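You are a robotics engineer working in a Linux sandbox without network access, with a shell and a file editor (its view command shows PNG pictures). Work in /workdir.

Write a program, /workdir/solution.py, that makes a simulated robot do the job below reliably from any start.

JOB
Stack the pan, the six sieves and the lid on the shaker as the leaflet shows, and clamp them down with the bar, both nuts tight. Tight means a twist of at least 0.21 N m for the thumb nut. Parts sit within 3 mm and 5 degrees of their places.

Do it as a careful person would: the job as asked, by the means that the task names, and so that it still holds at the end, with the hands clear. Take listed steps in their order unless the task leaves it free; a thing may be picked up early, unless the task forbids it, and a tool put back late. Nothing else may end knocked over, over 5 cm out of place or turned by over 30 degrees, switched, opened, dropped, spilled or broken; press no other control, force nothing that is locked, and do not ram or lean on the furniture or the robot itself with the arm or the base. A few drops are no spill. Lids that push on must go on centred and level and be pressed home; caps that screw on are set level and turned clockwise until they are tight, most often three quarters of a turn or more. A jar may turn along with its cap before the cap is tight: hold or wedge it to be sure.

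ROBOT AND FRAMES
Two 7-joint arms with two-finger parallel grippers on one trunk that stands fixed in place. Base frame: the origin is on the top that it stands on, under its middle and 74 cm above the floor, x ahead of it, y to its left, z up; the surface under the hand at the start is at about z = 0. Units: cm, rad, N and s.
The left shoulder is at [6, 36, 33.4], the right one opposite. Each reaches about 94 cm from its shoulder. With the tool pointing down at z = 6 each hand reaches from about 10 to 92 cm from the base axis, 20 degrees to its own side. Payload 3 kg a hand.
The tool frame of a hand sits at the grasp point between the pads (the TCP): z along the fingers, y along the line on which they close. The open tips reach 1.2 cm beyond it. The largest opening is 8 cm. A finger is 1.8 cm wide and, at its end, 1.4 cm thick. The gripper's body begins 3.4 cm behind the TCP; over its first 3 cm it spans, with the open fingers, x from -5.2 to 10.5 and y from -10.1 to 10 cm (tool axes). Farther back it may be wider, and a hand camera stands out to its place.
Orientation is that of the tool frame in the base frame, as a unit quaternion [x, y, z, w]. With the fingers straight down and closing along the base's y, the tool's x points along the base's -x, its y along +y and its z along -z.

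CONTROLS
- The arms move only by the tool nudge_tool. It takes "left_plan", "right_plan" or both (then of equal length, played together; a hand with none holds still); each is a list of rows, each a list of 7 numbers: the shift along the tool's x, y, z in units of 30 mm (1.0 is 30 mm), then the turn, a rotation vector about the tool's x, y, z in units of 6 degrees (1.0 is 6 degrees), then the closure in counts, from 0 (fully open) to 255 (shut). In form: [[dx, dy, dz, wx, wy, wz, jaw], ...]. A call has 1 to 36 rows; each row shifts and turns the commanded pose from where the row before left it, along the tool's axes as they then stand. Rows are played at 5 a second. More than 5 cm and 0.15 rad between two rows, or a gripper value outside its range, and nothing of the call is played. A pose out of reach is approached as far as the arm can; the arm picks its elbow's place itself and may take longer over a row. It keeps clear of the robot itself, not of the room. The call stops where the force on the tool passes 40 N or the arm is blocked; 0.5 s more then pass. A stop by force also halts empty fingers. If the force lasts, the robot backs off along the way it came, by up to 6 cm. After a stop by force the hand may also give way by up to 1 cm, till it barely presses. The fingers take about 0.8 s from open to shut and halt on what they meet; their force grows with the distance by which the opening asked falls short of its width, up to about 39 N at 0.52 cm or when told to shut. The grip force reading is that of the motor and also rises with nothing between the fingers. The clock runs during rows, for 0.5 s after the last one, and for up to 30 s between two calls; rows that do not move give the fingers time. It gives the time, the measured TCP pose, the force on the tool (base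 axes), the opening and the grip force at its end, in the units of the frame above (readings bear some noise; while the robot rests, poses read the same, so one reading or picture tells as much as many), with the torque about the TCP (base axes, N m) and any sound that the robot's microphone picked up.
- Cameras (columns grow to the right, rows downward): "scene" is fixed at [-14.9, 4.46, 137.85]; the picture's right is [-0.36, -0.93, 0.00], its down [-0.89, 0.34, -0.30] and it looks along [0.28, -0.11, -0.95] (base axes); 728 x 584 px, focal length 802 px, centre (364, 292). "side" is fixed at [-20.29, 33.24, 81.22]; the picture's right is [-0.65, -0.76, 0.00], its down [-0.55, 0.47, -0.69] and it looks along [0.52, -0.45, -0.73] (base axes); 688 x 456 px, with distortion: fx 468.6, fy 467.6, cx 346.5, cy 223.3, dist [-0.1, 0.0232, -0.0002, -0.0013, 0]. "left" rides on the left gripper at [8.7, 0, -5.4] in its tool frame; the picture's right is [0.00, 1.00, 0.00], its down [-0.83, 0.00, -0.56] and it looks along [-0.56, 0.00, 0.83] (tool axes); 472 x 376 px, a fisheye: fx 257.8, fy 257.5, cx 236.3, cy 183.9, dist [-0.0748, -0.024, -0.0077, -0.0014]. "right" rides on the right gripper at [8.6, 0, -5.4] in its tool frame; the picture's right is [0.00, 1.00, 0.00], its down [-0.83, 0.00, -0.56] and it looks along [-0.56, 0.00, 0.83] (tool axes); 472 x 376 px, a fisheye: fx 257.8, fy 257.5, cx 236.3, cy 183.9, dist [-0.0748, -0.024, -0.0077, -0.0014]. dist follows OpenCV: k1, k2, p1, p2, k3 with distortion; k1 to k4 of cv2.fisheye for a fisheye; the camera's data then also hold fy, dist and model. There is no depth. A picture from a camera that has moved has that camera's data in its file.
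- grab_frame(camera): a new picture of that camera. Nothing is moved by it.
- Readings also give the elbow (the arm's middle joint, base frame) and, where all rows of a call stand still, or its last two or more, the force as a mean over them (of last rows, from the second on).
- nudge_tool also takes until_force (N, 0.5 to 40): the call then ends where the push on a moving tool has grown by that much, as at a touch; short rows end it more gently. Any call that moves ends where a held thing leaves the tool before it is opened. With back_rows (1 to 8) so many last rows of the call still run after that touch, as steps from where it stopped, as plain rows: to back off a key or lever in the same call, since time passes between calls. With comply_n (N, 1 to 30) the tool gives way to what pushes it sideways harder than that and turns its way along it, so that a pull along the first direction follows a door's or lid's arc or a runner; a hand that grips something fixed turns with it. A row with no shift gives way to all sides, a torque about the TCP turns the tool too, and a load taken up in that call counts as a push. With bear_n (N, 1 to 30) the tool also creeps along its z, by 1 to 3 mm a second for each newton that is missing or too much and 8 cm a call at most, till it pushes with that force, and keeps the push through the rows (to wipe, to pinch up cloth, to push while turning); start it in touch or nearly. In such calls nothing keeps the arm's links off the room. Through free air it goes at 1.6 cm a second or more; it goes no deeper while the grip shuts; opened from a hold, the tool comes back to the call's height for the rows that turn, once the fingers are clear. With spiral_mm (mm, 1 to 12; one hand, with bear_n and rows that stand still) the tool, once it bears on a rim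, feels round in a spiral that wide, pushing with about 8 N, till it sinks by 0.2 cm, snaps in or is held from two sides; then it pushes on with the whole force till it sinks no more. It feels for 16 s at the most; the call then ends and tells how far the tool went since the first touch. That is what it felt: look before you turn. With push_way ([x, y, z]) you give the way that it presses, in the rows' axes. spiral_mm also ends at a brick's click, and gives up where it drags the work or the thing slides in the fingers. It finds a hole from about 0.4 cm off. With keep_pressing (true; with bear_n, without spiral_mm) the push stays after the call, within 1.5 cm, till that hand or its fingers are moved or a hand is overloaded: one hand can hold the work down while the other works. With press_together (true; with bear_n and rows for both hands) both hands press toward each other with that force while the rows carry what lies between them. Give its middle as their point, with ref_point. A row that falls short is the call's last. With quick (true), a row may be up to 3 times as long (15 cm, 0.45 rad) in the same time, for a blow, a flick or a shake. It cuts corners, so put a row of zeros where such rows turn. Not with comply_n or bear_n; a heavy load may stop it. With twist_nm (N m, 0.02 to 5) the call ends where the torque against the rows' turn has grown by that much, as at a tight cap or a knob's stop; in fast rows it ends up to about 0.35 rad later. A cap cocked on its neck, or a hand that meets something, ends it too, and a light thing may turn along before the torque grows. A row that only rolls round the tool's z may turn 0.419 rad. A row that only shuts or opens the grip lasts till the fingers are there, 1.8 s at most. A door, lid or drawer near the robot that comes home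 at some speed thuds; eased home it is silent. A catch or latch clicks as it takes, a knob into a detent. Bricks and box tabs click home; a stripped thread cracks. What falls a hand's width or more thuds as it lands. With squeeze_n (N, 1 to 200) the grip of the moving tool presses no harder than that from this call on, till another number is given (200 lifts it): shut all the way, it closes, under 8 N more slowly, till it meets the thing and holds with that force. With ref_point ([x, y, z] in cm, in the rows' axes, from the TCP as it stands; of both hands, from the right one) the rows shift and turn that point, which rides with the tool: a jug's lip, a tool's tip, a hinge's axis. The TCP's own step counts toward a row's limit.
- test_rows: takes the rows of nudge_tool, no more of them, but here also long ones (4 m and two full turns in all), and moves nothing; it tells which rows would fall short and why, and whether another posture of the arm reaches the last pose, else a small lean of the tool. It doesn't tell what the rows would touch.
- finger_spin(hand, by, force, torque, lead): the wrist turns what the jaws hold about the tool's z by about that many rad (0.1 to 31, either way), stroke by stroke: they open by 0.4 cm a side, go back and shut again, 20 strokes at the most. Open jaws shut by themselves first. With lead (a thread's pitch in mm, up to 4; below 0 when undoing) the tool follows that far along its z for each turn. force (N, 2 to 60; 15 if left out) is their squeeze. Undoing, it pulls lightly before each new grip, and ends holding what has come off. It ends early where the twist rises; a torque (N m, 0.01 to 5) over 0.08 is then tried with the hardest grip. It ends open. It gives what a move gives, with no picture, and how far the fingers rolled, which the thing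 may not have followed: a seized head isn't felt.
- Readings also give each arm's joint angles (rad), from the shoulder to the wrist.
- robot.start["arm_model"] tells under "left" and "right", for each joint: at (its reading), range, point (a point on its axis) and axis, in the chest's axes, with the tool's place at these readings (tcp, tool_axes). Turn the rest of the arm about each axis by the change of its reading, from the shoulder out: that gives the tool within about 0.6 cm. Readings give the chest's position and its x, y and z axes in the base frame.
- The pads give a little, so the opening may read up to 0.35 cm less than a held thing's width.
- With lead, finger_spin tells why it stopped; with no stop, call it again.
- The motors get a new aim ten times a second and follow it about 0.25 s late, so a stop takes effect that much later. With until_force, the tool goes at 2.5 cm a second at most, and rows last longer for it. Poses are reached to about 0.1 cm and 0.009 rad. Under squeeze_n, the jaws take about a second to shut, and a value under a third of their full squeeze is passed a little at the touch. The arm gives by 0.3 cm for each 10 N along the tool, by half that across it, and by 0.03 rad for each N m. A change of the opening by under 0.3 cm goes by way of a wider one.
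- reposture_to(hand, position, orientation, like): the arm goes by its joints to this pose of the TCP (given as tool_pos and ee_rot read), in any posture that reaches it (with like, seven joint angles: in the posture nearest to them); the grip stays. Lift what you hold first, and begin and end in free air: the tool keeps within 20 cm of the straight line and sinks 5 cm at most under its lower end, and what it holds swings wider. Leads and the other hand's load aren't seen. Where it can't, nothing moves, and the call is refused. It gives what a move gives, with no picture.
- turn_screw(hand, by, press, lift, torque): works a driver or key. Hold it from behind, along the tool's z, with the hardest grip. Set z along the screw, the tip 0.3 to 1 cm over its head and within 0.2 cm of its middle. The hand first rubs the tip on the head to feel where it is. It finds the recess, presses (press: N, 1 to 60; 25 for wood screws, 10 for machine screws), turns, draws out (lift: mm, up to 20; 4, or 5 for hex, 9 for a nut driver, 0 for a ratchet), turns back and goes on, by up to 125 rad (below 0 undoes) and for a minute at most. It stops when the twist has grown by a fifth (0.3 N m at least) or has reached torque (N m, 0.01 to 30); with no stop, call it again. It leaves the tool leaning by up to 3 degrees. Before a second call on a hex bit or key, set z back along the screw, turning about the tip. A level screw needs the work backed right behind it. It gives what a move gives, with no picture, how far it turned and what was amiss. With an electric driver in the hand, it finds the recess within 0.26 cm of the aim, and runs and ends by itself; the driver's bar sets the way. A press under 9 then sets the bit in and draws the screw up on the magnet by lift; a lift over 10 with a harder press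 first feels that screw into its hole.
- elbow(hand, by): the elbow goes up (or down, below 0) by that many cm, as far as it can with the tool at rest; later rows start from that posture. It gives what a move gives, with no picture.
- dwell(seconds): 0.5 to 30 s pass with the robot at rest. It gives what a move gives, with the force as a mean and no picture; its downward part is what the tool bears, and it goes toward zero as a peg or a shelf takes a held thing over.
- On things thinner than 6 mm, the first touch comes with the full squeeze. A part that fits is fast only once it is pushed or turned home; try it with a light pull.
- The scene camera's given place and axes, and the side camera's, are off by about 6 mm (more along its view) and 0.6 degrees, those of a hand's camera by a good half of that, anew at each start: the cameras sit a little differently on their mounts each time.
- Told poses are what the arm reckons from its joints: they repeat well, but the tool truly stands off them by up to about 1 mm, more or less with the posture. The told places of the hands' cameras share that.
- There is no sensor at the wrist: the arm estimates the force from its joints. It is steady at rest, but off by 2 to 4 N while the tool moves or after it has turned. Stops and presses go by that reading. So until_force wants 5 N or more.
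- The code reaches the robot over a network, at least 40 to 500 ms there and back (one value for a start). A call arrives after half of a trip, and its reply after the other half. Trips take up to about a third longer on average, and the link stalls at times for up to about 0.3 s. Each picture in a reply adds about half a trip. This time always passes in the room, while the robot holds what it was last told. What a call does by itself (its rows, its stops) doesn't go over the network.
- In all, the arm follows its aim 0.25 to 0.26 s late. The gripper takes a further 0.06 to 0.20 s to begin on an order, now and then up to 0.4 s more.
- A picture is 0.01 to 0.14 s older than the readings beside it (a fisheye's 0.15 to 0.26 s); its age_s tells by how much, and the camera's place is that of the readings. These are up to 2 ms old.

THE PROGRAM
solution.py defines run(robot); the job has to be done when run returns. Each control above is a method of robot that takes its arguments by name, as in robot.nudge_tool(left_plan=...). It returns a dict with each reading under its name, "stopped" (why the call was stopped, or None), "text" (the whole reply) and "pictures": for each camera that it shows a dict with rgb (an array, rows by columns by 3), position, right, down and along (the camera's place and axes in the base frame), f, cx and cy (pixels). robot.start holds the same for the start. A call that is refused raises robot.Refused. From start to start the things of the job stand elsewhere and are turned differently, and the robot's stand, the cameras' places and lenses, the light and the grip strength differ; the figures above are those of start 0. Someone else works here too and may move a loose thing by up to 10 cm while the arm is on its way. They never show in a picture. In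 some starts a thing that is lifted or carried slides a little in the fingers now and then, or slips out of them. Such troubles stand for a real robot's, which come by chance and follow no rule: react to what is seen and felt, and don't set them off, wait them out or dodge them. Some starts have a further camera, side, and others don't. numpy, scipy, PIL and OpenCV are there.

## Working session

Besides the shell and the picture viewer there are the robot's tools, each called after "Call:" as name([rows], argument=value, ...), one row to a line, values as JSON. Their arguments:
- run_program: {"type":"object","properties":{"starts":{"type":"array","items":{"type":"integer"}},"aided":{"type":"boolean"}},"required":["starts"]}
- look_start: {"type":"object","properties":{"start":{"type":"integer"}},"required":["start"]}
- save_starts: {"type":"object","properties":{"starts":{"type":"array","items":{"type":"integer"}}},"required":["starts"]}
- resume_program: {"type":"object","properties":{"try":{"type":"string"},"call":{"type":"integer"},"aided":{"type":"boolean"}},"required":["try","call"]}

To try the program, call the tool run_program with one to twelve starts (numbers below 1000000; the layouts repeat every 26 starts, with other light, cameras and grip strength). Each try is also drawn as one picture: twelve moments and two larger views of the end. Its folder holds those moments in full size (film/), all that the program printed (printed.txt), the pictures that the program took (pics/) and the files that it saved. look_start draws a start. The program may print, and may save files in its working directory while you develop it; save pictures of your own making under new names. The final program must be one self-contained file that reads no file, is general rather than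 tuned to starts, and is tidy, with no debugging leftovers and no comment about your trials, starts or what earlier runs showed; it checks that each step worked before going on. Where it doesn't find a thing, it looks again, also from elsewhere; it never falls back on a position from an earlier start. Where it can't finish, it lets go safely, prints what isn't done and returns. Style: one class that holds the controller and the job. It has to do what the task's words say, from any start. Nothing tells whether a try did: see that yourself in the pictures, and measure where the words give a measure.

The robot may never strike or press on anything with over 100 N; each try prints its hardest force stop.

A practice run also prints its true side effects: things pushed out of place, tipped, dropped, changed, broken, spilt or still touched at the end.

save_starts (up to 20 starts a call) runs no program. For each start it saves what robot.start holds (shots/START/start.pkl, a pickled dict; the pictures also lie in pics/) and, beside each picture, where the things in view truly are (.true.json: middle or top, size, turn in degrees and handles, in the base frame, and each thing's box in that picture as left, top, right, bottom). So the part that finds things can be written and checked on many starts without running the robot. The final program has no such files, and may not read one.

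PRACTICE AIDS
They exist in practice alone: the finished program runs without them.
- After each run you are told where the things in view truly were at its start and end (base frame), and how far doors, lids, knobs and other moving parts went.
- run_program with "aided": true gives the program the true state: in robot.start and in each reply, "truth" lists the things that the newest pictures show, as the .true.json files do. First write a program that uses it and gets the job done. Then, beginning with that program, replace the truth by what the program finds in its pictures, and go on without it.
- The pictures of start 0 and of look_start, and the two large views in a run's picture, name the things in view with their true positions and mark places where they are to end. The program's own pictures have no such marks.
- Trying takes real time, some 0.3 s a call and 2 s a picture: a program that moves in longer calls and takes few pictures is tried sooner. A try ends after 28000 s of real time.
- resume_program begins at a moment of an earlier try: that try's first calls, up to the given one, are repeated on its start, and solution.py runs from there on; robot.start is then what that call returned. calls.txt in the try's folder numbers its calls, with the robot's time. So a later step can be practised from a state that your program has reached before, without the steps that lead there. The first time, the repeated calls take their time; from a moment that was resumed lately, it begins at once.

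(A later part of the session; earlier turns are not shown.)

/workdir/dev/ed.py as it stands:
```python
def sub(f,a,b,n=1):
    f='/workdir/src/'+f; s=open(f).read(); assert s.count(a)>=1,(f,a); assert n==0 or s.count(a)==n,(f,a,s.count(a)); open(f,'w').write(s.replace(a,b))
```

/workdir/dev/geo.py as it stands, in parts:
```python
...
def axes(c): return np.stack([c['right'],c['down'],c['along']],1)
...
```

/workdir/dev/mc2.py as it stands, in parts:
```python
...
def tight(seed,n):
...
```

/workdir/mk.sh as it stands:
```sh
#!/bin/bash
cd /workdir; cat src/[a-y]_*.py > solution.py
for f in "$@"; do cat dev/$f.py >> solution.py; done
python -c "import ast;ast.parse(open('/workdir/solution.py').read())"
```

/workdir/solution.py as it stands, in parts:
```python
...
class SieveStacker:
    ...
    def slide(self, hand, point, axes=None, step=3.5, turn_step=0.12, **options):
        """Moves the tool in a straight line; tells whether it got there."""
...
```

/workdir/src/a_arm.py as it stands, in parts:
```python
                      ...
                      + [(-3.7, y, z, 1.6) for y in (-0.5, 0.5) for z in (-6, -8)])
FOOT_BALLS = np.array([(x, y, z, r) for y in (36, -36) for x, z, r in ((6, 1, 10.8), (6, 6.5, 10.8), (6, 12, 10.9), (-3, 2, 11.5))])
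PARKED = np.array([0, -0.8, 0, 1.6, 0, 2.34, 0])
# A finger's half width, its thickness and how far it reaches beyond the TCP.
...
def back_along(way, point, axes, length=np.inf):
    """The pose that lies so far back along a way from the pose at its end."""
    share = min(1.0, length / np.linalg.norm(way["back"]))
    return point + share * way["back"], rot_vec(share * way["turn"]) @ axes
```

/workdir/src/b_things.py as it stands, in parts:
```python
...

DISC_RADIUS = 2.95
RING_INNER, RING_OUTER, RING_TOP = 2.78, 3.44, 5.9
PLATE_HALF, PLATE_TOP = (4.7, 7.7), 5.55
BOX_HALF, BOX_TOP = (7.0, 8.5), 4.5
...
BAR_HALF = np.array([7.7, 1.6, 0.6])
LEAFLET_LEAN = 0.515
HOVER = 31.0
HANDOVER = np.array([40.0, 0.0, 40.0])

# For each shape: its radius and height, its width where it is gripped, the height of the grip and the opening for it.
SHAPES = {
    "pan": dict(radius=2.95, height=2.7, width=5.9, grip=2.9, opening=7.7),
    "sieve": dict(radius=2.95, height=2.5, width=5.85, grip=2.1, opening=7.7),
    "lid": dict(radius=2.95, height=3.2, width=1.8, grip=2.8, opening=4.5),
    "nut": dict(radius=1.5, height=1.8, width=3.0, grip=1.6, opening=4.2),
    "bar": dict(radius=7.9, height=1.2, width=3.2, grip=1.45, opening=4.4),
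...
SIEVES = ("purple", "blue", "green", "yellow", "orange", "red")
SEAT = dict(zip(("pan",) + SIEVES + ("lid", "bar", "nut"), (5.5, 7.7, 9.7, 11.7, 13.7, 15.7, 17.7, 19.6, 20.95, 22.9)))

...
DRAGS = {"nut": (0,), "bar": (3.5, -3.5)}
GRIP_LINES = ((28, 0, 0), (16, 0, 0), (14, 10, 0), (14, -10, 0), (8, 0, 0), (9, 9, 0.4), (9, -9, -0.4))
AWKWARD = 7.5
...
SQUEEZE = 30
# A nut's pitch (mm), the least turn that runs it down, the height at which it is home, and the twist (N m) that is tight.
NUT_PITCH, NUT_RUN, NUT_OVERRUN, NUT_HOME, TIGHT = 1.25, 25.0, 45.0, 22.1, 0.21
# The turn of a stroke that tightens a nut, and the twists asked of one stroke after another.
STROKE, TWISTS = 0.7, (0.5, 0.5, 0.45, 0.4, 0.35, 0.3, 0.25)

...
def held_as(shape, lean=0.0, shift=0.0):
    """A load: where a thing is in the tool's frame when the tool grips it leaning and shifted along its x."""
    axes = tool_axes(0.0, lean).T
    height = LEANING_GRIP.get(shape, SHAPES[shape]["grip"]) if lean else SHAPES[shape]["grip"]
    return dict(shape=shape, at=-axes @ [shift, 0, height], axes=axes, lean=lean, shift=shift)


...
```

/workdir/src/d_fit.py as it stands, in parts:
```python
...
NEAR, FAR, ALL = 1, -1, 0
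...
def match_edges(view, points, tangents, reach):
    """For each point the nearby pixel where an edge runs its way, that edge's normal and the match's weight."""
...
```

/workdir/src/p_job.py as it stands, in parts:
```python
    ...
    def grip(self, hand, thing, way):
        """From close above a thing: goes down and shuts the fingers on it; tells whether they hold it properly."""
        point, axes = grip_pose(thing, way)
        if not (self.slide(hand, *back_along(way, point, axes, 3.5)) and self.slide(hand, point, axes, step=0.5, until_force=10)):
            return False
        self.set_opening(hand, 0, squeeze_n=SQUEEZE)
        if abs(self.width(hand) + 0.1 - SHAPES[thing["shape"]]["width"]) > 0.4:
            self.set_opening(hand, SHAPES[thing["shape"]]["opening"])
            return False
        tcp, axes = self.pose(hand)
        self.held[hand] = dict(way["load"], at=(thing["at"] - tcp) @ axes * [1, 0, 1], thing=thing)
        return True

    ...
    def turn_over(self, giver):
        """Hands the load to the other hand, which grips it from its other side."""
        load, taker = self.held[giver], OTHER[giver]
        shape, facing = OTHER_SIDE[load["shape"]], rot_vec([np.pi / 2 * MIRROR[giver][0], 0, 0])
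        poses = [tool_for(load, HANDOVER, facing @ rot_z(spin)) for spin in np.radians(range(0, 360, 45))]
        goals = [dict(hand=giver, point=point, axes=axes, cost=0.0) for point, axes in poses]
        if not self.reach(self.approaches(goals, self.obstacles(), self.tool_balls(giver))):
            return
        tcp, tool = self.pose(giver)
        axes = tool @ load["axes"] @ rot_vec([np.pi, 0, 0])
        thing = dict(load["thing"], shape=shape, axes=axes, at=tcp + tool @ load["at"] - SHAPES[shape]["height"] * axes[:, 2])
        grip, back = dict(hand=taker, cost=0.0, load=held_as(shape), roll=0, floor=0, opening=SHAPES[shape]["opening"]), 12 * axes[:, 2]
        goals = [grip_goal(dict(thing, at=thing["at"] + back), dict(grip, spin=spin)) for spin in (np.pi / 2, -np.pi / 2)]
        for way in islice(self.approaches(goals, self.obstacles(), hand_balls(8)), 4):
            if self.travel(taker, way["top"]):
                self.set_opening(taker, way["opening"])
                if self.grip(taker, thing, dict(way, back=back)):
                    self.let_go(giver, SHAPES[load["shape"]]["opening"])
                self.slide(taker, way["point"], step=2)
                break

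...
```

```bash
cd /workdir; cat src/c_see.py src/d_fit.py
```

```text
# ---------------------------------------------------------------- the cameras

CELL = 0.25
FAINT = 0.04
MOUNT_DOUBT = np.array([0.25, 0.25, 0.4, 0.005, 0.005, 0.005])
ARM_DOUBT = np.array([0.04, 0.04, 0.04, 0.0015, 0.0015, 0.0015])
MAP = np.moveaxis(np.mgrid[-8:72:CELL, -70:106:CELL], 0, 2)


def as_view(picture):
    """A picture as the camera data, colours and edges that the functions below work on."""
    rgb = picture["rgb"].astype(np.float32)
    height, width = rgb.shape[:2]
    red, green, blue = np.moveaxis(rgb, 2, 0)
    view = dict(origin=np.array(picture["position"], float), model=picture.get("model"), dist=picture.get("dist"),
                axes=np.stack([picture["right"], picture["down"], picture["along"]], 1),
                focal=np.array([picture["f"], picture.get("fy", picture["f"])]),
                centre=np.array([picture["cx"], picture["cy"]]), usable=np.zeros((height, width), np.float32), rgb=rgb,
                plain=np.dstack([(red + green + blue) / 3, 1.5 * (blue - red), 1.5 * (green - (red + blue) / 2)]))
    view["edges"] = edge_tensor(view["plain"])
    view["usable"][2:-2, 2:-2] = 1
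    if view["model"] == "fisheye":
        v, u = np.mgrid[:height, :width]
        view["usable"] *= (np.hypot(u - width / 2, v - height / 2) < 0.48 * width) & (v < 0.9 * height)
    return view


def edge_tensor(plain):
    """The products of a picture's slopes along its columns and rows, against the brightness round about."""
    plain = cv2.GaussianBlur(plain, (0, 0), 0.6)
    level = cv2.GaussianBlur(plain[..., 0], (0, 0), 4)[..., None] + 12
    du, dv = np.gradient(plain, axis=1) / level, np.gradient(plain, axis=0) / level
    return np.dstack([(du * du).sum(2), (du * dv).sum(2), (dv * dv).sum(2)])


def remounted(view, mount):
    """The view with its camera shifted and turned on its mount (six numbers, in the camera's axes)."""
    return dict(view, origin=view["origin"] + view["axes"] @ mount[:3], axes=view["axes"] @ rot_vec(mount[3:]))


def project(view, points):
    """Pixels of points (..., 3); those behind the camera or far aside fall outside the picture."""
    local = (points - view["origin"]) @ view["axes"]
    k, aside = view["dist"], np.hypot(local[..., 0], local[..., 1]) + 1e-9
    angle = np.arctan2(aside, local[..., 2])
    if view["model"] == "fisheye":
        a2 = angle * angle
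        flat = local[..., :2] * (angle * (1 + a2 * (k[0] + a2 * (k[1] + a2 * (k[2] + a2 * k[3])))) / aside)[..., None]
    else:
        flat = local[..., :2] / np.maximum(local[..., 2:], 1e-3)
        if k is not None:
            r2 = np.minimum((flat ** 2).sum(-1, keepdims=True), 4)
            flat = (flat * (1 + r2 * (k[0] + r2 * (k[1] + r2 * k[4])) + 2 * (flat @ [k[3], k[2]])[..., None])
                    + r2 * [k[3], k[2]])
    return np.where(angle[..., None] < 1.2, view["centre"] + view["focal"] * flat, -100)


def sample(image, pixels, method=cv2.INTER_LINEAR):
    grid = pixels.astype(np.float32).reshape(len(pixels), -1, 2)
    return cv2.remap(image, grid, None, method).reshape(pixels.shape[:-1] + image.shape[2:])


def in_picture(view, points):
    return sample(view["usable"], project(view, points)) > 0.99


def sight_room(view, point, solids):
    """How much of the bench round a point shows past the solids, as a radius; below zero the point is hidden."""
    share = np.linspace(1, 3 / np.linalg.norm(point - view["origin"]), 80)
    return (distance(view["origin"] + share[:, None] * (point - view["origin"]), solids) / share).min()


def on_sight(view, point, height):
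    """Where the line of sight to a point passes that height."""
    sight = point - view["origin"]
    return point + sight * (height - point[2]) / sight[2]


def at_height(xy, z):
    return np.concatenate([xy, np.broadcast_to(z, np.shape(xy)[:-1])[..., None]], -1)


def kernel_grid(reach):
    steps = np.arange(-round(reach / CELL), round(reach / CELL) + 1) * CELL
    return np.meshgrid(steps, steps, indexing="ij")


def mean_over(image, shape):
    """For each cell of a map, the mean of the map over a shape centred there."""
    return cv2.filter2D(image, -1, (shape / shape.sum()).astype(np.float32), borderType=cv2.BORDER_CONSTANT)


def find_ring(view):
    """How well the best dark ring on a colourless plate shows, and its middle."""
    pixels = project(view, at_height(MAP, RING_TOP))
    grey, usable = np.log(sample(view["rgb"], pixels) + 8).mean(2), sample(view["usable"], pixels)
    x, y = kernel_grid(5)
    radius, sector = np.hypot(x, y), np.floor((np.arctan2(y, x) / np.pi + 1) * 4) % 8
    contrast = []
    for k in range(8):
        inside, ring, outside = (mean_over(grey, (sector == k) & (radius > low) & (radius < high))
                                 for low, high in ((1.4, 2.4), (2.8, 3.4), (3.8, 4.6)))
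        contrast.append(np.minimum(inside, outside) - ring)
    score = np.sort(contrast, 0)[1:4].mean(0) * (mean_over(usable, radius < 5) > 0.99)
    best = np.unravel_index(score.argmax(), score.shape)
    return float(score[best]), MAP[best].copy()



# ---------------------------------------------------------------- fitting outlines

# The edges that outline a shape: the radius or the half sides, the height, the part that shows and a shift along x.
NEAR, FAR, ALL = 1, -1, 0
EDGES = {
    "shaker": [(3.44, 5.46, NEAR, 0), (3.44, 5.91, FAR, 0), (2.79, 5.89, NEAR, 0), (2.79, 5.48, FAR, 0),
               ((4.53, 7.54), 5.18, NEAR, 0), ((4.53, 7.54), 5.52, FAR, 0), ((6.95, 8.45), 4.07, FAR, 0)],
    "pan": [(2.8, 2.61, NEAR, 0), (2.82, 0.48, NEAR, 0), (2.94, 2.68, FAR, 0), (2.75, 0.71, FAR, 0)],
    "sieve": [(2.79, 2.43, NEAR, 0), (2.94, 2.13, NEAR, 0), (2.91, 0.75, NEAR, 0), (2.96, 2.44, FAR, 0), (2.75, 0.7, FAR, 0)],
    "lid": [(2.88, 1.02, NEAR, 0), (1.55, 0.94, NEAR, 0), (0.94, 3.02, NEAR, 0),
            (2.91, 0.96, FAR, 0), (1.55, 1.41, FAR, 0), (0.7, 3.18, FAR, 0)],
    "nut": [(1.43, 1.82, NEAR, 0), (1.46, 0.55, NEAR, 0), (1.43, 1.78, FAR, 0), (0.42, 1.79, ALL, 0)],
    "bar": [((7.69, 1.59), 0.0, NEAR, 0), ((7.69, 1.59), 1.14, FAR, 0), (1.0, 1.17, ALL, 0),
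            (0.48, 1.16, ALL, STUD_SPAN), (0.48, 1.16, ALL, -STUD_SPAN)],
    "upturned pan": [(2.48, 2.8, NEAR, 0), (2.62, 2.3, NEAR, 0), (2.9, 2.2, NEAR, 0), (2.95, 2.28, FAR, 0), (2.94, 0.05, NEAR, 0)],
    "upturned sieve": [(2.92, 0.3, NEAR, 0), (2.9, 1.7, NEAR, 0), (2.7, 2.05, NEAR, 0),
                       (2.97, 2.0, FAR, 0), (2.42, 2.6, FAR, 0), (2.5, 1.85, FAR, 0)],
    "upturned lid": [(2.45, 3.2, NEAR, 0), (2.92, 2.52, NEAR, 0), (2.97, 2.7, FAR, 0)],
    "upturned nut": [(1.47, 0.2, NEAR, 0), (1.48, 1.26, ALL, 0), (0.86, 1.72, NEAR, 0), (0.41, 1.78, ALL, 0)],
}
LEVEL = np.eye(6)[[0, 1, 5]]
TILTS = rot_vec([0.26 * ring * rot_z(2 * np.pi * k / (1 + 5 * ring))[:, 0] for ring in range(7) for k in range(1 + 5 * ring)])


def outline(shape, eye):
    """Points on the edges of a shape that show from the eye, and the edges' directions, in the shape's frame."""
    points, tangents = [], []
    for size, height, part, shift in EDGES[shape]:
        if np.ndim(size):
            xs, ys = (np.linspace(0.4 - half, half - 0.4, int(4 * half) + 2) for half in size)
            rows = np.array([(x, s * size[1], 0, s) for s in (1, -1) for x in xs]
                            + [(s * size[0], y, s, 0) for s in (1, -1) for y in ys])
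            xy, outward = rows[:, :2], rows[:, 2:]
        else:
            outward = rot_z(np.linspace(0, 2 * np.pi, 8 + int(16 * size), endpoint=False))[:, :2, 0]
            xy = size * outward + [shift, 0]
        shows = part * ((eye[:2] - xy) * outward).sum(1) >= 0
        points.append(at_height(xy[shows], height))
        tangents.append(np.cross(at_height(outward[shows], 0.0), UP))
    return np.concatenate(points), np.concatenate(tangents)


def edge_normals(view, points, tangents):
    pixels = project(view, points)
    along = project(view, points + 0.01 * tangents) - pixels
    return pixels, along[:, ::-1] * [1, -1] / (np.linalg.norm(along, axis=1, keepdims=True) + 1e-9)


def edge_strength(view, pixels, normals):
    """How strongly the picture changes across, and not along, an edge with these normals."""
    xx, xy, yy = np.moveaxis(sample(view["edges"], pixels, cv2.INTER_CUBIC), -1, 0)
    across = xx * normals[..., 0] ** 2 + 2 * xy * normals[..., 0] * normals[..., 1] + yy * normals[..., 1] ** 2
    return np.maximum(np.sqrt(abs(across)) - np.sqrt(abs(xx + yy - across)), 0) * (sample(view["usable"], pixels) > 0.99)


def match_edges(view, points, tangents, reach):
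    """For each point the nearby pixel where an edge runs its way, that edge's normal and the match's weight."""
    pixels, normals = edge_normals(view, points, tangents)
    steps = np.arange(-reach, reach + 0.01, 0.125)
    strength = edge_strength(view, pixels[:, None] + steps[:, None] * normals[:, None], normals[:, None])
    peaks = (strength[:, 1:-1] > strength[:, :-2]) & (strength[:, 1:-1] >= strength[:, 2:])
    strength = strength[:, 1:-1] * peaks
    best = (strength / (1 + (steps[1:-1] / reach) ** 2)).argmax(1)
    found = strength[np.arange(len(best)), best]
    return pixels + steps[1:-1][best, None] * normals, normals, found ** 2 / (found ** 2 + FAINT ** 2)


def moved(thing, twist):
    """A thing after a shift and a turn about its place, six numbers in base axes."""
    return dict(thing, at=thing["at"] + twist[:3], axes=rot_vec(twist[3:]) @ thing["axes"])


def seen_outline(view, thing):
    """The outline of a thing as a view shows it; from below, that of its other side."""
    shape, eye = thing["shape"], (view["origin"] - thing["at"]) @ thing["axes"]
    if eye[2] > 1 or shape not in OTHER_SIDE:
        return outline(shape, eye)
    top = SHAPES[shape]["height"] * UP
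    points, tangents = outline(OTHER_SIDE[shape], top + eye * [1, 1, -1])
    return top + points * [1, 1, -1], tangents


def search_pose(view, thing, twists, penalties=0.0):
    """The thing moved by the one of the twists (n, 6) that best lays its outline on edges, with a score for that."""
    points, tangents = (local @ thing["axes"].T for local in seen_outline(view, thing))
    _, normals = edge_normals(view, thing["at"] + points, tangents)
    tried = thing["at"] + twists[:, None, :3] + points @ np.swapaxes(rot_vec(twists[:, 3:]), 1, 2)
    strength = edge_strength(view, project(view, tried), normals)
    scores = (strength / (strength + FAINT)).mean(1) - penalties
    return dict(moved(thing, twists[scores.argmax()]), score=scores.max())


def twist_grid(freedoms, *ranges):
    """Twists that step through the freedoms (rows of six), each over its range: a reach and a step."""
    steps = [np.arange(-round(reach / step), round(reach / step) + 1) * step for reach, step in ranges]
    return np.stack(np.meshgrid(*steps), -1).reshape(-1, len(ranges)) @ freedoms


def fit_pose(views, thing, freedoms, reaches=(2.5, 1.5, 1.5)):
    """Moves a thing till its outline lies on the edges; each freedom is a twist as large as the doubt about it.

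    The thing that is returned also tells the share of its outline that found an edge, and its twist's covariance.
    """
    amounts, steps = np.zeros(len(freedoms)), 1e-3 * np.eye(len(freedoms))
    for reach in reaches:
        now, matches = moved(thing, amounts @ freedoms), []
        for view in views:
            points, tangents = seen_outline(view, now)
            matches.append((view, points, *match_edges(view, now["at"] + points @ now["axes"].T, tangents @ now["axes"].T, reach)))
        weights = np.concatenate([match[-1] for match in matches])

        def misses(amounts):
            there = moved(thing, amounts @ freedoms)
            return np.concatenate([((project(view, there["at"] + points @ there["axes"].T) - pixels) * normals).sum(1)
                                   for view, points, pixels, normals, _ in matches])

        slopes = np.stack([misses(amounts + step) - misses(amounts - step) for step in steps], 1) / 2e-3
        for _ in range(6):
            miss = misses(amounts)
            weighted = slopes.T * weights / (1 + (miss / 0.6) ** 2)
            spread = np.linalg.inv(weighted @ slopes + np.eye(len(amounts)))
            amounts = amounts - spread @ (weighted @ miss + amounts)
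    return dict(moved(thing, amounts @ freedoms), doubt=freedoms.T @ spread @ freedoms,
                match=float((weights / (1 + (misses(amounts) / 0.8) ** 4)).mean()))


def fit_level(view, thing, reach, step=0.1):
    """Fits a thing that stands at a known height, within reach of where it is thought to be."""
    return fit_pose([view], search_pose(view, thing, twist_grid(LEVEL[:2], (reach, step), (reach, step))), 0.3 * LEVEL[:2])


def fit_round(view, shape, centre):
    """Fits a round thing on the bench to a circle that was seen, which may be its edge at any height."""
    drift = on_sight(view, centre, centre[2] + 1) - centre
    freedoms = np.c_[rot_z(np.arctan2(drift[1], drift[0])).T[:2], np.zeros((2, 3))]
    guess = dict(shape=shape, at=on_sight(view, centre, 1.5) * [1, 1, 0], axes=np.eye(3))
    twists = twist_grid(freedoms, (0.3 + 1.2 * np.hypot(*drift[:2]), 0.12), (0.36, 0.12))
    return fit_pose([view], search_pose(view, guess, twists), 0.3 * LEVEL[:2])


def fit_bar(view, bar):
    """Fits the bar, which may lie on the bench, on its rest or aslant between the two."""
    fits, yaw = [], np.arctan2(bar["axes"][1, 0], bar["axes"][0, 0])
    for height, pitch in [(0, 0), (1.4, 0)] + [(7.7 * abs(pitch), pitch) for pitch in (-0.16, -0.1, 0.1, 0.16)]:
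        guess = dict(bar, at=on_sight(view, bar["at"], height), axes=rot_z(yaw) @ rot_y(pitch))
        guess = search_pose(view, guess, twist_grid(LEVEL, (0.75, 0.15), (0.75, 0.15), (0.075, 0.015)))
        fits.append(fit_pose([view], guess, np.diag([0.3, 0.3, 0.15, 0.04, 0.04, 0.03])))
    return max(fits, key=lambda fit: fit["match"])


def fit_fallen(views, shape, centre):
    """Fits what lies near the first view's line of sight to centre.

    That is any round thing that stands on the bench, or else one of this shape that lies raised, aslant or upside down.
    """
    size, fits = SHAPES[shape], []
    middles = [on_sight(views[0], centre, height) for height in (1.3, 2.6, 3.9, 5.5, 7.0)]
    shifts, free = twist_grid(LEVEL[:2], *[(1.5, size["radius"] / 10)] * 2), np.diag([0.5, 0.5, 0.7, 0.15, 0.15, 0.15])
    for view in views[1:]:
        for other in (*UPRIGHT, OTHER_SIDE[shape]):
            guess = fit_level(view, dict(shape=other, at=middles[0] * [1, 1, 0], axes=np.eye(3)), 2.0, 0.15)
            fits.append((fit_pose(views, guess, np.diag([0.3, 0.3, 0.05, 0.02, 0.02, 0.02])), 0.0))
        soft, eye = dict(view, edges=cv2.GaussianBlur(view["edges"], (0, 0), 1.0)), view["origin"]
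        for side, handicap in ((shape, 0.02), (OTHER_SIDE[shape], 0.05)):
            guesses = [search_pose(soft, dict(shape=side, at=at - axes[:, 2] * size["height"] / 2, axes=axes), shifts)
                       for axes, at in product(TILTS, middles) if axes[:, 2] @ (eye - at) > 0.35 * np.linalg.norm(eye - at)]
            for guess in sorted(guesses, key=lambda guess: -guess["score"])[:8]:
                fits.append((fit_pose(views, fit_pose([view], guess, free, (4, 2)), free, (6, 4, 2.5, 1.5)), handicap))
    fit, _ = max(fits, key=lambda pair: pair[0]["match"] - pair[1])
    return dict(fit, axes=Rotation.align_vectors([fit["axes"][:, 2]], [UP])[0].as_matrix())


def fit_load(view, load, tcp, axes):
    """The load as it lies in the fingers now: it may have slid, most likely toward their tips, and tipped."""
    expected = dict(shape=load["shape"], at=tcp + axes @ load["at"], axes=axes @ load["axes"])
    shifts, tip = np.c_[axes.T, np.zeros((3, 3))], np.r_[np.cross(axes[:, 1], expected["at"] - tcp), axes[:, 1]]
    amounts = twist_grid(np.eye(3), (0.6, 0.1), (1.0, 0.1), (0.24, 0.03))
    slid = search_pose(view, expected, amounts @ [shifts[0], shifts[2], tip], abs(amounts) @ [0.15, 0.03, 0.15])
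    kept, slid = (fit_pose([view], thing, np.r_[0.04 * shifts, [0.01 * tip]], (2, 1.5)) for thing in (expected, slid))
    if slid["match"] < max(kept["match"] + 0.1, 0.35):
        return dict(load, match=kept["match"])
    return dict(load, at=(slid["at"] - tcp) @ axes * [1, 0, 1], axes=axes.T @ slid["axes"], match=slid["match"])


def as_shaker(place):
    return dict(shape="shaker", at=np.r_[place[:2], 0.0], axes=rot_z(place[2]))


def calibrate(views, place, doubt):
    """From one hand's views of the empty shaker: the shaker's place (x, y, yaw) and how the camera sits on its mount.

    Each view shows the shaker a little off; that twist is put down to the place, the mount and the arm's own error.
    """
    doubts = np.r_[doubt, doubt, doubt / 10, MOUNT_DOUBT]
    values = np.zeros(len(doubts))
    for reach in (1.6, 0.4, 0.0):
        shaker = as_shaker(place + values[:3])
        normal, push, matched = np.diag(doubts ** -2.0), -values / doubts ** 2, 0
        for view in views:
            view = remounted(view, values[3:])
            seen = search_pose(view, shaker, twist_grid(LEVEL[:2], (reach, 0.1), (reach, 0.1)))
            seen = fit_pose([view], seen, np.diag([0.5, 0.5, 0.5, 0.02, 0.02, 0.03]))
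            if seen["match"] > 0.35:
                axes = view["axes"].T
                by_mount = np.block([[-axes, 0 * axes], [np.cross(shaker["at"] - view["origin"], axes), -axes]]).T
                slopes = np.c_[LEVEL.T, by_mount]
                weighted = slopes.T @ np.linalg.inv(seen["doubt"] + by_mount * ARM_DOUBT ** 2 @ by_mount.T)
                normal += weighted @ slopes
                push += weighted @ np.r_[seen["at"] - shaker["at"], turn_between(shaker["axes"], seen["axes"])]
                matched += 1
        values += np.linalg.solve(normal, push)
    return place + values[:3], values[3:], matched
```

```bash
cd /workdir; cat src/e_spot.py; ./mk.sh; awk 'length>130{print FILENAME":"FNR": "length}' src/*.py | wc -l; python -m pyflakes solution.py 2>&1 | head
```

```text
# ---------------------------------------------------------------- spotting things on the bench

# The tints of the sieves' bands, as red against green and blue against green: the direction in degrees, and the strength.
TINTS = dict(zip(SIEVES, ((52, 0.4), (117, 0.32), (-133, 0.45), (-64, 0.7), (-24, 0.8), (-2, 0.8))))
YAWS = np.radians(np.arange(0, 180, 6))


def chroma(colours):
    """Red and blue against green, as shares of the brightness that calm down in the dark."""
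    return (colours[..., ::2] - colours[..., 1:2]) / (colours.mean(-1, keepdims=True) + 10)


def tints(view, points):
    """The chroma of the picture at these points, with the bench, which is the bluest thing about, taken for grey."""
    spots = at_height(MAP[::6, ::6].reshape(-1, 2), 0.0)
    spots = spots[in_picture(view, spots)]
    spots = spots[np.argsort(np.linalg.norm(spots - points.reshape(-1, 3).mean(0), axis=1))[:700]]
    colours = sample(view["rgb"], project(view, spots))
    blueness = chroma(colours) @ [-1, 1]
    bench = np.median(colours[blueness >= np.median(blueness)], 0) + 1
    return chroma(sample(view["rgb"], project(view, points)) * bench.mean() / bench)


def band_vote(view, thing):
    """The name that the wall of a sieve or the pan shows, and a weight up to 1 for how tall and strong it shows."""
    eye = view["origin"] - thing["at"]
    wall = thing["at"] + 2.92 * rot_z(np.arctan2(eye[1], eye[0]) + np.linspace(-0.8, 0.8, 15))[:, :, 0]
    wall = wall + np.multiply.outer([[0.75], [1.15], [1.45], [1.75], [2.13]], UP)
    tall = min(np.linalg.norm(project(view, wall[0, 7]) - project(view, wall[-1, 7])), 10) / 12
    if tall < 0.25 or np.hypot(*eye[:2]) < 6 or not in_picture(view, wall).all():
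        return None, 0.0
    red, blue = np.median(tints(view, wall[1:-1]), (0, 1))
    strength = np.hypot(red, blue)
    if strength > 0.2:
        name = max(TINTS, key=lambda name: np.cos(np.arctan2(blue, red) - np.radians(TINTS[name][0])))
        return name, tall * min(strength / TINTS[name][1], 1) ** 2
    return ("pan", tall ** 1.5) if strength < 0.07 else (None, 0.0)


def edge_field(view, height):
    """For each cell of the map at that height, the doubled direction of the edge there, as long as the edge is clear."""
    pixels = project(view, at_height(MAP, height))
    blur = 0.3 * CELL * view["focal"][0] / max(view["origin"][2], 10)
    yy, xy, xx = np.moveaxis(edge_tensor(sample(cv2.GaussianBlur(view["plain"], (0, 0), blur), pixels)), 2, 0)
    weight = cv2.erode(sample(view["usable"], pixels), None) / (xx + yy + FAINT ** 2)
    return (xx - yy) * weight, 2 * xy * weight


def contour_score(field, size, yaw=0.0):
    """For each cell, how much of a circle (size is its radius) or rectangle (its half sides) round it shows as edges."""
    x, y = kernel_grid(np.max(size) + 1)
    if np.ndim(size):
        along, across = np.moveaxis(abs(np.dstack([x, y]) @ rot_z(yaw)[:2, :2]) - size, 2, 0)
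        weight, normal = np.exp(-(np.maximum(along, across) / 0.45) ** 2), yaw + np.pi / 2 * (across > along)
    else:
        weight, normal = np.exp(-((np.hypot(x, y) - size) / 0.25) ** 2), np.arctan2(y, x)
    return sum(cv2.filter2D(part, -1, weight * wave(2 * normal) / weight.sum()) for part, wave in zip(field, (np.cos, np.sin)))


def peaks(score, enough):
    """The cells where a score is high enough and higher than round about, the highest first."""
    cells = np.argwhere((score == cv2.dilate(score, np.ones((15, 15)))) & (score > enough))
    return sorted(map(tuple, cells), key=lambda cell: -score[cell])


def rest_scores(view):
    """For each yaw and cell, how much of the bar's rest, two blocks and a web, shows brown there."""
    points = at_height(MAP, 1.0)
    brown = (np.minimum(*np.moveaxis(tints(view, points) * [1, -1], 2, 0)) > 0.23) & in_picture(view, points)
    places = [abs(np.dstack(kernel_grid(5.5)) @ rot_z(yaw)[:2, :2]) for yaw in YAWS]
    shapes = [(place[..., 0] < 4.6) & (place[..., 1] < np.where(place[..., 0] > 3.4, 2.5, 1.0)) for place in places]
    return [mean_over(brown.astype(np.float32), shape) for shape in shapes]


def spot_things(view, shows):
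    """The things that a picture shows on the bench; shows tells whether a point of the bench is in sight."""
    low, discs = edge_field(view, 1.2), ("sieve", "pan", "lid")
    scores = [(discs, 2.45, 0.52, [contour_score(edge_field(view, 2.45), 2.85)]),
              (discs, 1.2, 0.54, [contour_score(low, 2.9)]),
              (("tin",), 9.0, 0.75, [contour_score(edge_field(view, 9.0), 3.72)]),
              (("nut",), 1.2, 0.62, [contour_score(low, 1.48)]),
              (("bar",), 1.2, 0.48, [contour_score(low, BAR_HALF[:2], yaw) for yaw in YAWS]),
              (("rest",), 1.0, 0.35, rest_scores(view))]
    found = []
    for shapes, height, enough, by_yaw in scores:
        score = np.max(by_yaw, 0)
        for i, j in peaks(score, enough):
            at = np.r_[MAP[i, j], 0]
            if not shows(at + 1.5 * UP):
                continue
            thing = dict(shape=shapes[0], at=at, axes=rot_z(YAWS[np.argmax([turned[i, j] for turned in by_yaw])]), match=1.0)
            if shapes[0] == "bar":
                thing = fit_bar(view, thing)
            elif shapes[0] in EDGES:
                thing = max((fit_round(view, shape, at + height * UP) for shape in shapes), key=lambda fit: fit["match"])
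            taken = [part for other in found if other["shape"] != "bar" for part in thing_solids(other)]
            if score[i, j] + thing["match"] > enough + 0.6 and distance(thing["at"] + UP, taken) > 0.8:
                found.append(thing)
                if shapes[0] in ("bar", "rest"):
                    break
    return found


def spot_fallen(view, shape, site, taken):
    """The middles of circles that may be a part that fell at a site, the likeliest first; other things lie at taken."""
    heights, scores = (1.2, 2.5, 4.5), []
    for height in heights:
        score = contour_score(edge_field(view, height), 0.97 * SHAPES[shape]["radius"])
        score -= 0.012 * np.linalg.norm(MAP - site[:2], axis=2)
        scores.append(score - sum(0.4 * np.exp(-((MAP - on_sight(view, at, height)[:2]) ** 2).sum(2) / 2) for at in taken))
    return [np.r_[MAP[cell], heights[np.argmax([score[cell] for score in scores])]] for cell in peaks(np.max(scores, 0), 0.2)]


def find_leaflet(view, shaker):
    """The middle of the leaflet's foot and its yaw, where paper best meets bench, and the contrast there."""
    up, across = np.array([np.sin(LEAFLET_LEAN), 0, np.cos(LEAFLET_LEAN)]), np.array([0, 1.0, 0])
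    pairs = [(y * across + 1.2 * up, y * across - [1.2, 0, 0]) for y in np.linspace(-19, 19, 12)]
    pairs += [(s * up + side * 19.8 * across, s * up + side * 22.2 * across) for s in np.linspace(2, 16, 6) for side in (1, -1)]
    places = twist_grid(np.eye(3), (8, 0.5), (18, 0.5), (0.14, 0.035)) + [shaker[0] + 21, shaker[1], 0]
    points = at_height(places[:, :2], 0.0)[:, None] + np.reshape(pairs, (-1, 3)) @ np.swapaxes(rot_z(places[:, 2]), 1, 2)
    paper = np.clip(tints(view, points) @ [2.5, -2.5], 0, 1) * (sample(view["plain"], project(view, points))[..., 0] > 50)
    usable = in_picture(view, points)
    contrast = ((paper[:, ::2] - paper[:, 1::2]) * usable[:, ::2] * usable[:, 1::2]).mean(1)
    return places[contrast.argmax()], contrast.max()


def same_thing(known, found):
    apart = np.linalg.norm((known["at"] - found["at"])[:2])
    if {known["shape"], found["shape"]} & {"bar", "rest", "tin"}:
        return known["shape"] == found["shape"] and apart < (3 if found["shape"] == "tin" else np.inf if found["shape"] == "rest" else 4)
    return apart < 2.5


def same_way(axes, old):
    """The axes of a thing whose ends look alike, pointing the way that they did before."""
    return axes if axes[:, 0] @ old[:, 0] > 0 else axes @ rot_z(np.pi)


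def name_thing(thing, vote, weight):
    """A sieve or the pan gets its name once the votes on its wall are clear; a good new look outweighs old ones."""
    thing["name"] = thing["shape"]
    if thing["shape"] in ("sieve", "pan"):
        votes = thing["votes"] = {name: old * (1 - weight) for name, old in thing["votes"].items()}
        votes[vote] = votes.get(vote, 0) + weight
        name = max(votes, key=votes.get)
        thing["name"] = name if 3 * votes[name] - 2 * sum(votes.values()) > 0.25 else None
        thing["shape"] = "pan" if thing["name"] == "pan" else "sieve"
5
python3.13: No module named pyflakes
```

```bash
cd /workdir/dev; python - <<'E'
from ed import sub
sub('b_things.py',"DISC_RADIUS = 2.95\nRING_INNER, RING_OUTER, RING_TOP = 2.78, 3.44, 5.9\n","# The shaker: its ring, plate, box and rods (half sizes and heights).\nRING_TOP = 5.9\n")
sub('b_things.py',"LEAFLET_LEAN = 0.515\nHOVER = 31.0\n","LEAFLET_LEAN = 0.515\n# The tool's height over the shaker before it goes down between the rods, and where one hand passes a part to the other.\nHOVER = 31.0\n")
sub('b_things.py',"""# A nut's pitch (mm), the least turn that runs it down, the height at which it is home, and the twist (N m) that is tight.
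NUT_PITCH, NUT_RUN, NUT_OVERRUN, NUT_HOME, TIGHT = 1.25, 25.0, 45.0, 22.1, 0.21""","""# A nut's pitch (mm), the least and the most turn that run it down, and the height at which it is home.
NUT_PITCH, NUT_RUN, NUT_OVERRUN, NUT_HOME = 1.25, 25.0, 45.0, 22.1""")
sub('b_things.py',"""# The turn of a stroke that tightens a nut, and the twists asked of one stroke after another.
STROKE, TWISTS = 0.7, (0.5, 0.5, 0.45, 0.4, 0.35, 0.3, 0.25)""","""# The turn of a stroke that tightens a nut, the twists (N m) asked of one stroke after another, and the least that will do.
STROKE, TWISTS, TIGHT = 0.7, (0.5, 0.5, 0.45, 0.4, 0.35, 0.3, 0.25), 0.21""")
sub('b_things.py',"""SEAT = dict(zip(""","""# The height of each part's underside in the finished stack; for a nut, where it meets the top of its rod.
SEAT = dict(zip(""")
sub('b_things.py',"""GRIP_LINES = (""","""# The lines to try for coming down on a thing (see approaches), and the cost from which a grip counts as awkward.
GRIP_LINES = (""")
sub('e_spot.py',"""    apart = np.linalg.norm((known["at"] - found["at"])[:2])
    if {known["shape"], found["shape"]} & {"bar", "rest", "tin"}:
        return known["shape"] == found["shape"] and apart < (3 if found["shape"] == "tin" else np.inf if found["shape"] == "rest" else 4)
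""","""    apart, limits = np.linalg.norm((known["at"] - found["at"])[:2]), {"bar": 4, "rest": np.inf, "tin": 3}
    if known["shape"] in limits or found["shape"] in limits:
        return known["shape"] == found["shape"] and apart < limits[found["shape"]]
""")
sub('p_job.py',"""        if not (self.slide(hand, *back_along(way, point, axes, 3.5)) and self.slide(hand, point, axes, step=0.5, until_force=10)):
""","""        if not (self.slide(hand, *back_along(way, point, axes, 3.5))
                and self.slide(hand, point, axes, step=0.5, until_force=10)):
""")
sub('p_job.py',"""        grip, back = dict(hand=taker, cost=0.0, load=held_as(shape), roll=0, floor=0, opening=SHAPES[shape]["opening"]), 12 * axes[:, 2]
""","""        grip = dict(hand=taker, cost=0.0, load=held_as(shape), roll=0, floor=0, opening=SHAPES[shape]["opening"])
        back = 12 * axes[:, 2]
""")
sub('d_fit.py',"""            matches.append((view, points, *match_edges(view, now["at"] + points @ now["axes"].T, tangents @ now["axes"].T, reach)))
""","""            edges = match_edges(view, now["at"] + points @ now["axes"].T, tangents @ now["axes"].T, reach)
            matches.append((view, points, *edges))
""")
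sub('d_fit.py',"""(2.9, 2.2, NEAR, 0), (2.95, 2.28, FAR, 0), (2.94, 0.05, NEAR, 0)],""","""(2.9, 2.2, NEAR, 0),
                     (2.95, 2.28, FAR, 0), (2.94, 0.05, NEAR, 0)],""")
sub('c_see.py',"""CELL = 0.25
FAINT = 0.04
MOUNT_DOUBT = np.array([0.25, 0.25, 0.4, 0.005, 0.005, 0.005])
ARM_DOUBT = np.array([0.04, 0.04, 0.04, 0.0015, 0.0015, 0.0015])
MAP = np.moveaxis(np.mgrid[-8:72:CELL, -70:106:CELL], 0, 2)
""","""# The map of the bench on which things are spotted.
CELL = 0.25
MAP = np.moveaxis(np.mgrid[-8:72:CELL, -70:106:CELL], 0, 2)
# The strength of an edge that only half counts.
FAINT = 0.04
# How far a hand's camera may be off, as a shift and a turn: on its mount, and through the arm in any one posture.
MOUNT_DOUBT = np.array([0.25, 0.25, 0.4, 0.005, 0.005, 0.005])
ARM_DOUBT = np.array([0.04, 0.04, 0.04, 0.0015, 0.0015, 0.0015])
""")
sub('a_arm.py',"FOOT_BALLS = ","# The room round the arms' feet that the robot keeps free by itself.\nFOOT_BALLS = ")
E
cd ..; ./mk.sh; awk 'length>127{print FNR": "length}' solution.py; python - <<'E'
import re,ast
s=open('/workdir/solution.py').read(); t=ast.parse(s)
names=[n.id for x in t.body if isinstance(x,ast.Assign) for tg in x.targets for n in ast.walk(tg) if isinstance(n,ast.Name)]
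names+=[n.name for n in ast.walk(t) if isinstance(n,ast.FunctionDef)]
print([n for n in names if len(re.findall(r'\b'+n+r'\b',s))<2])
# blank-line check
L=s.split('\n')
for i,l in enumerate(L):
    if re.match(r'(def|class|# -----)',l) and i>20:
        k=0
        while not L[i-1-k].strip(): k+=1
        if k!=2: print(i+1,k,l[:50])
    if re.match(r'    (def|# -----)',l):
        k=0
        while not L[i-1-k].strip(): k+=1
        if k!=1: print(i+1,k,l[:50])
E
```

```text
42: 132
240: 129
786: 128
895: 128
950: 128
1110: 128
['__init__']
190 1 # ------------------------------------------------
453 3 # ------------------------------------------------
817 1 class Stuck(Exception):
1157 2     # --------------------------------------------
```

```bash
cd /workdir/dev; python - <<'E'
import glob,re
for f in sorted(glob.glob('/workdir/src/*.py')):
    s=open(f).read().strip('\n')+'\n'; n=f.split('/')[-1]
    if n[0]=='a': pre=''
    elif n[0] in 'bcdem': pre='\n\n'
    else: pre='\n'
    open(f,'w').write(pre+s)
from ed import sub
sub('a_arm.py',"""FOOT_BALLS = np.array([(x, y, z, r) for y in (36, -36) for x, z, r in ((6, 1, 10.8), (6, 6.5, 10.8), (6, 12, 10.9), (-3, 2, 11.5))])""",
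"""FOOT_BALLS = np.array([(x, y, z, r) for y in (36, -36)
                       for x, z, r in ((6, 1, 10.8), (6, 6.5, 10.8), (6, 12, 10.9), (-3, 2, 11.5))])""")
E
cd ..; ./mk.sh; for n in $(awk 'length>127{print FNR}' solution.py); do sed -n ${n}p solution.py; done; ./mk.sh w
```

```text
FEELERS = [(0, 0, 0)] + [radius * rot_z(angle)[:, 0] for radius, angles in ((0.2, (0, 180, 90, 270)), (0.38, range(45, 360, 90)))
    pairs += [(s * up + side * 19.8 * across, s * up + side * 22.2 * across) for s in np.linspace(2, 16, 6) for side in (1, -1)]
        balls = np.array([goal["point"] + tool_balls[:, :3] @ goal["axes"].T for goal in goals]).reshape(-1, len(tool_balls), 3)
                for swing in np.linspace(-1.5, 1.5, 7) for lean, bend, tip in ((-0.2, 1.9, 0), (0.3, 1.3, 0), (-0.8, 2.1, 0.3))]
        for hand, lean, shift, spin in product(HANDS, (0, -0.25, 0.25, -0.5, 0.5), DRAGS[shape], np.radians(range(0, 360, 15))):
```

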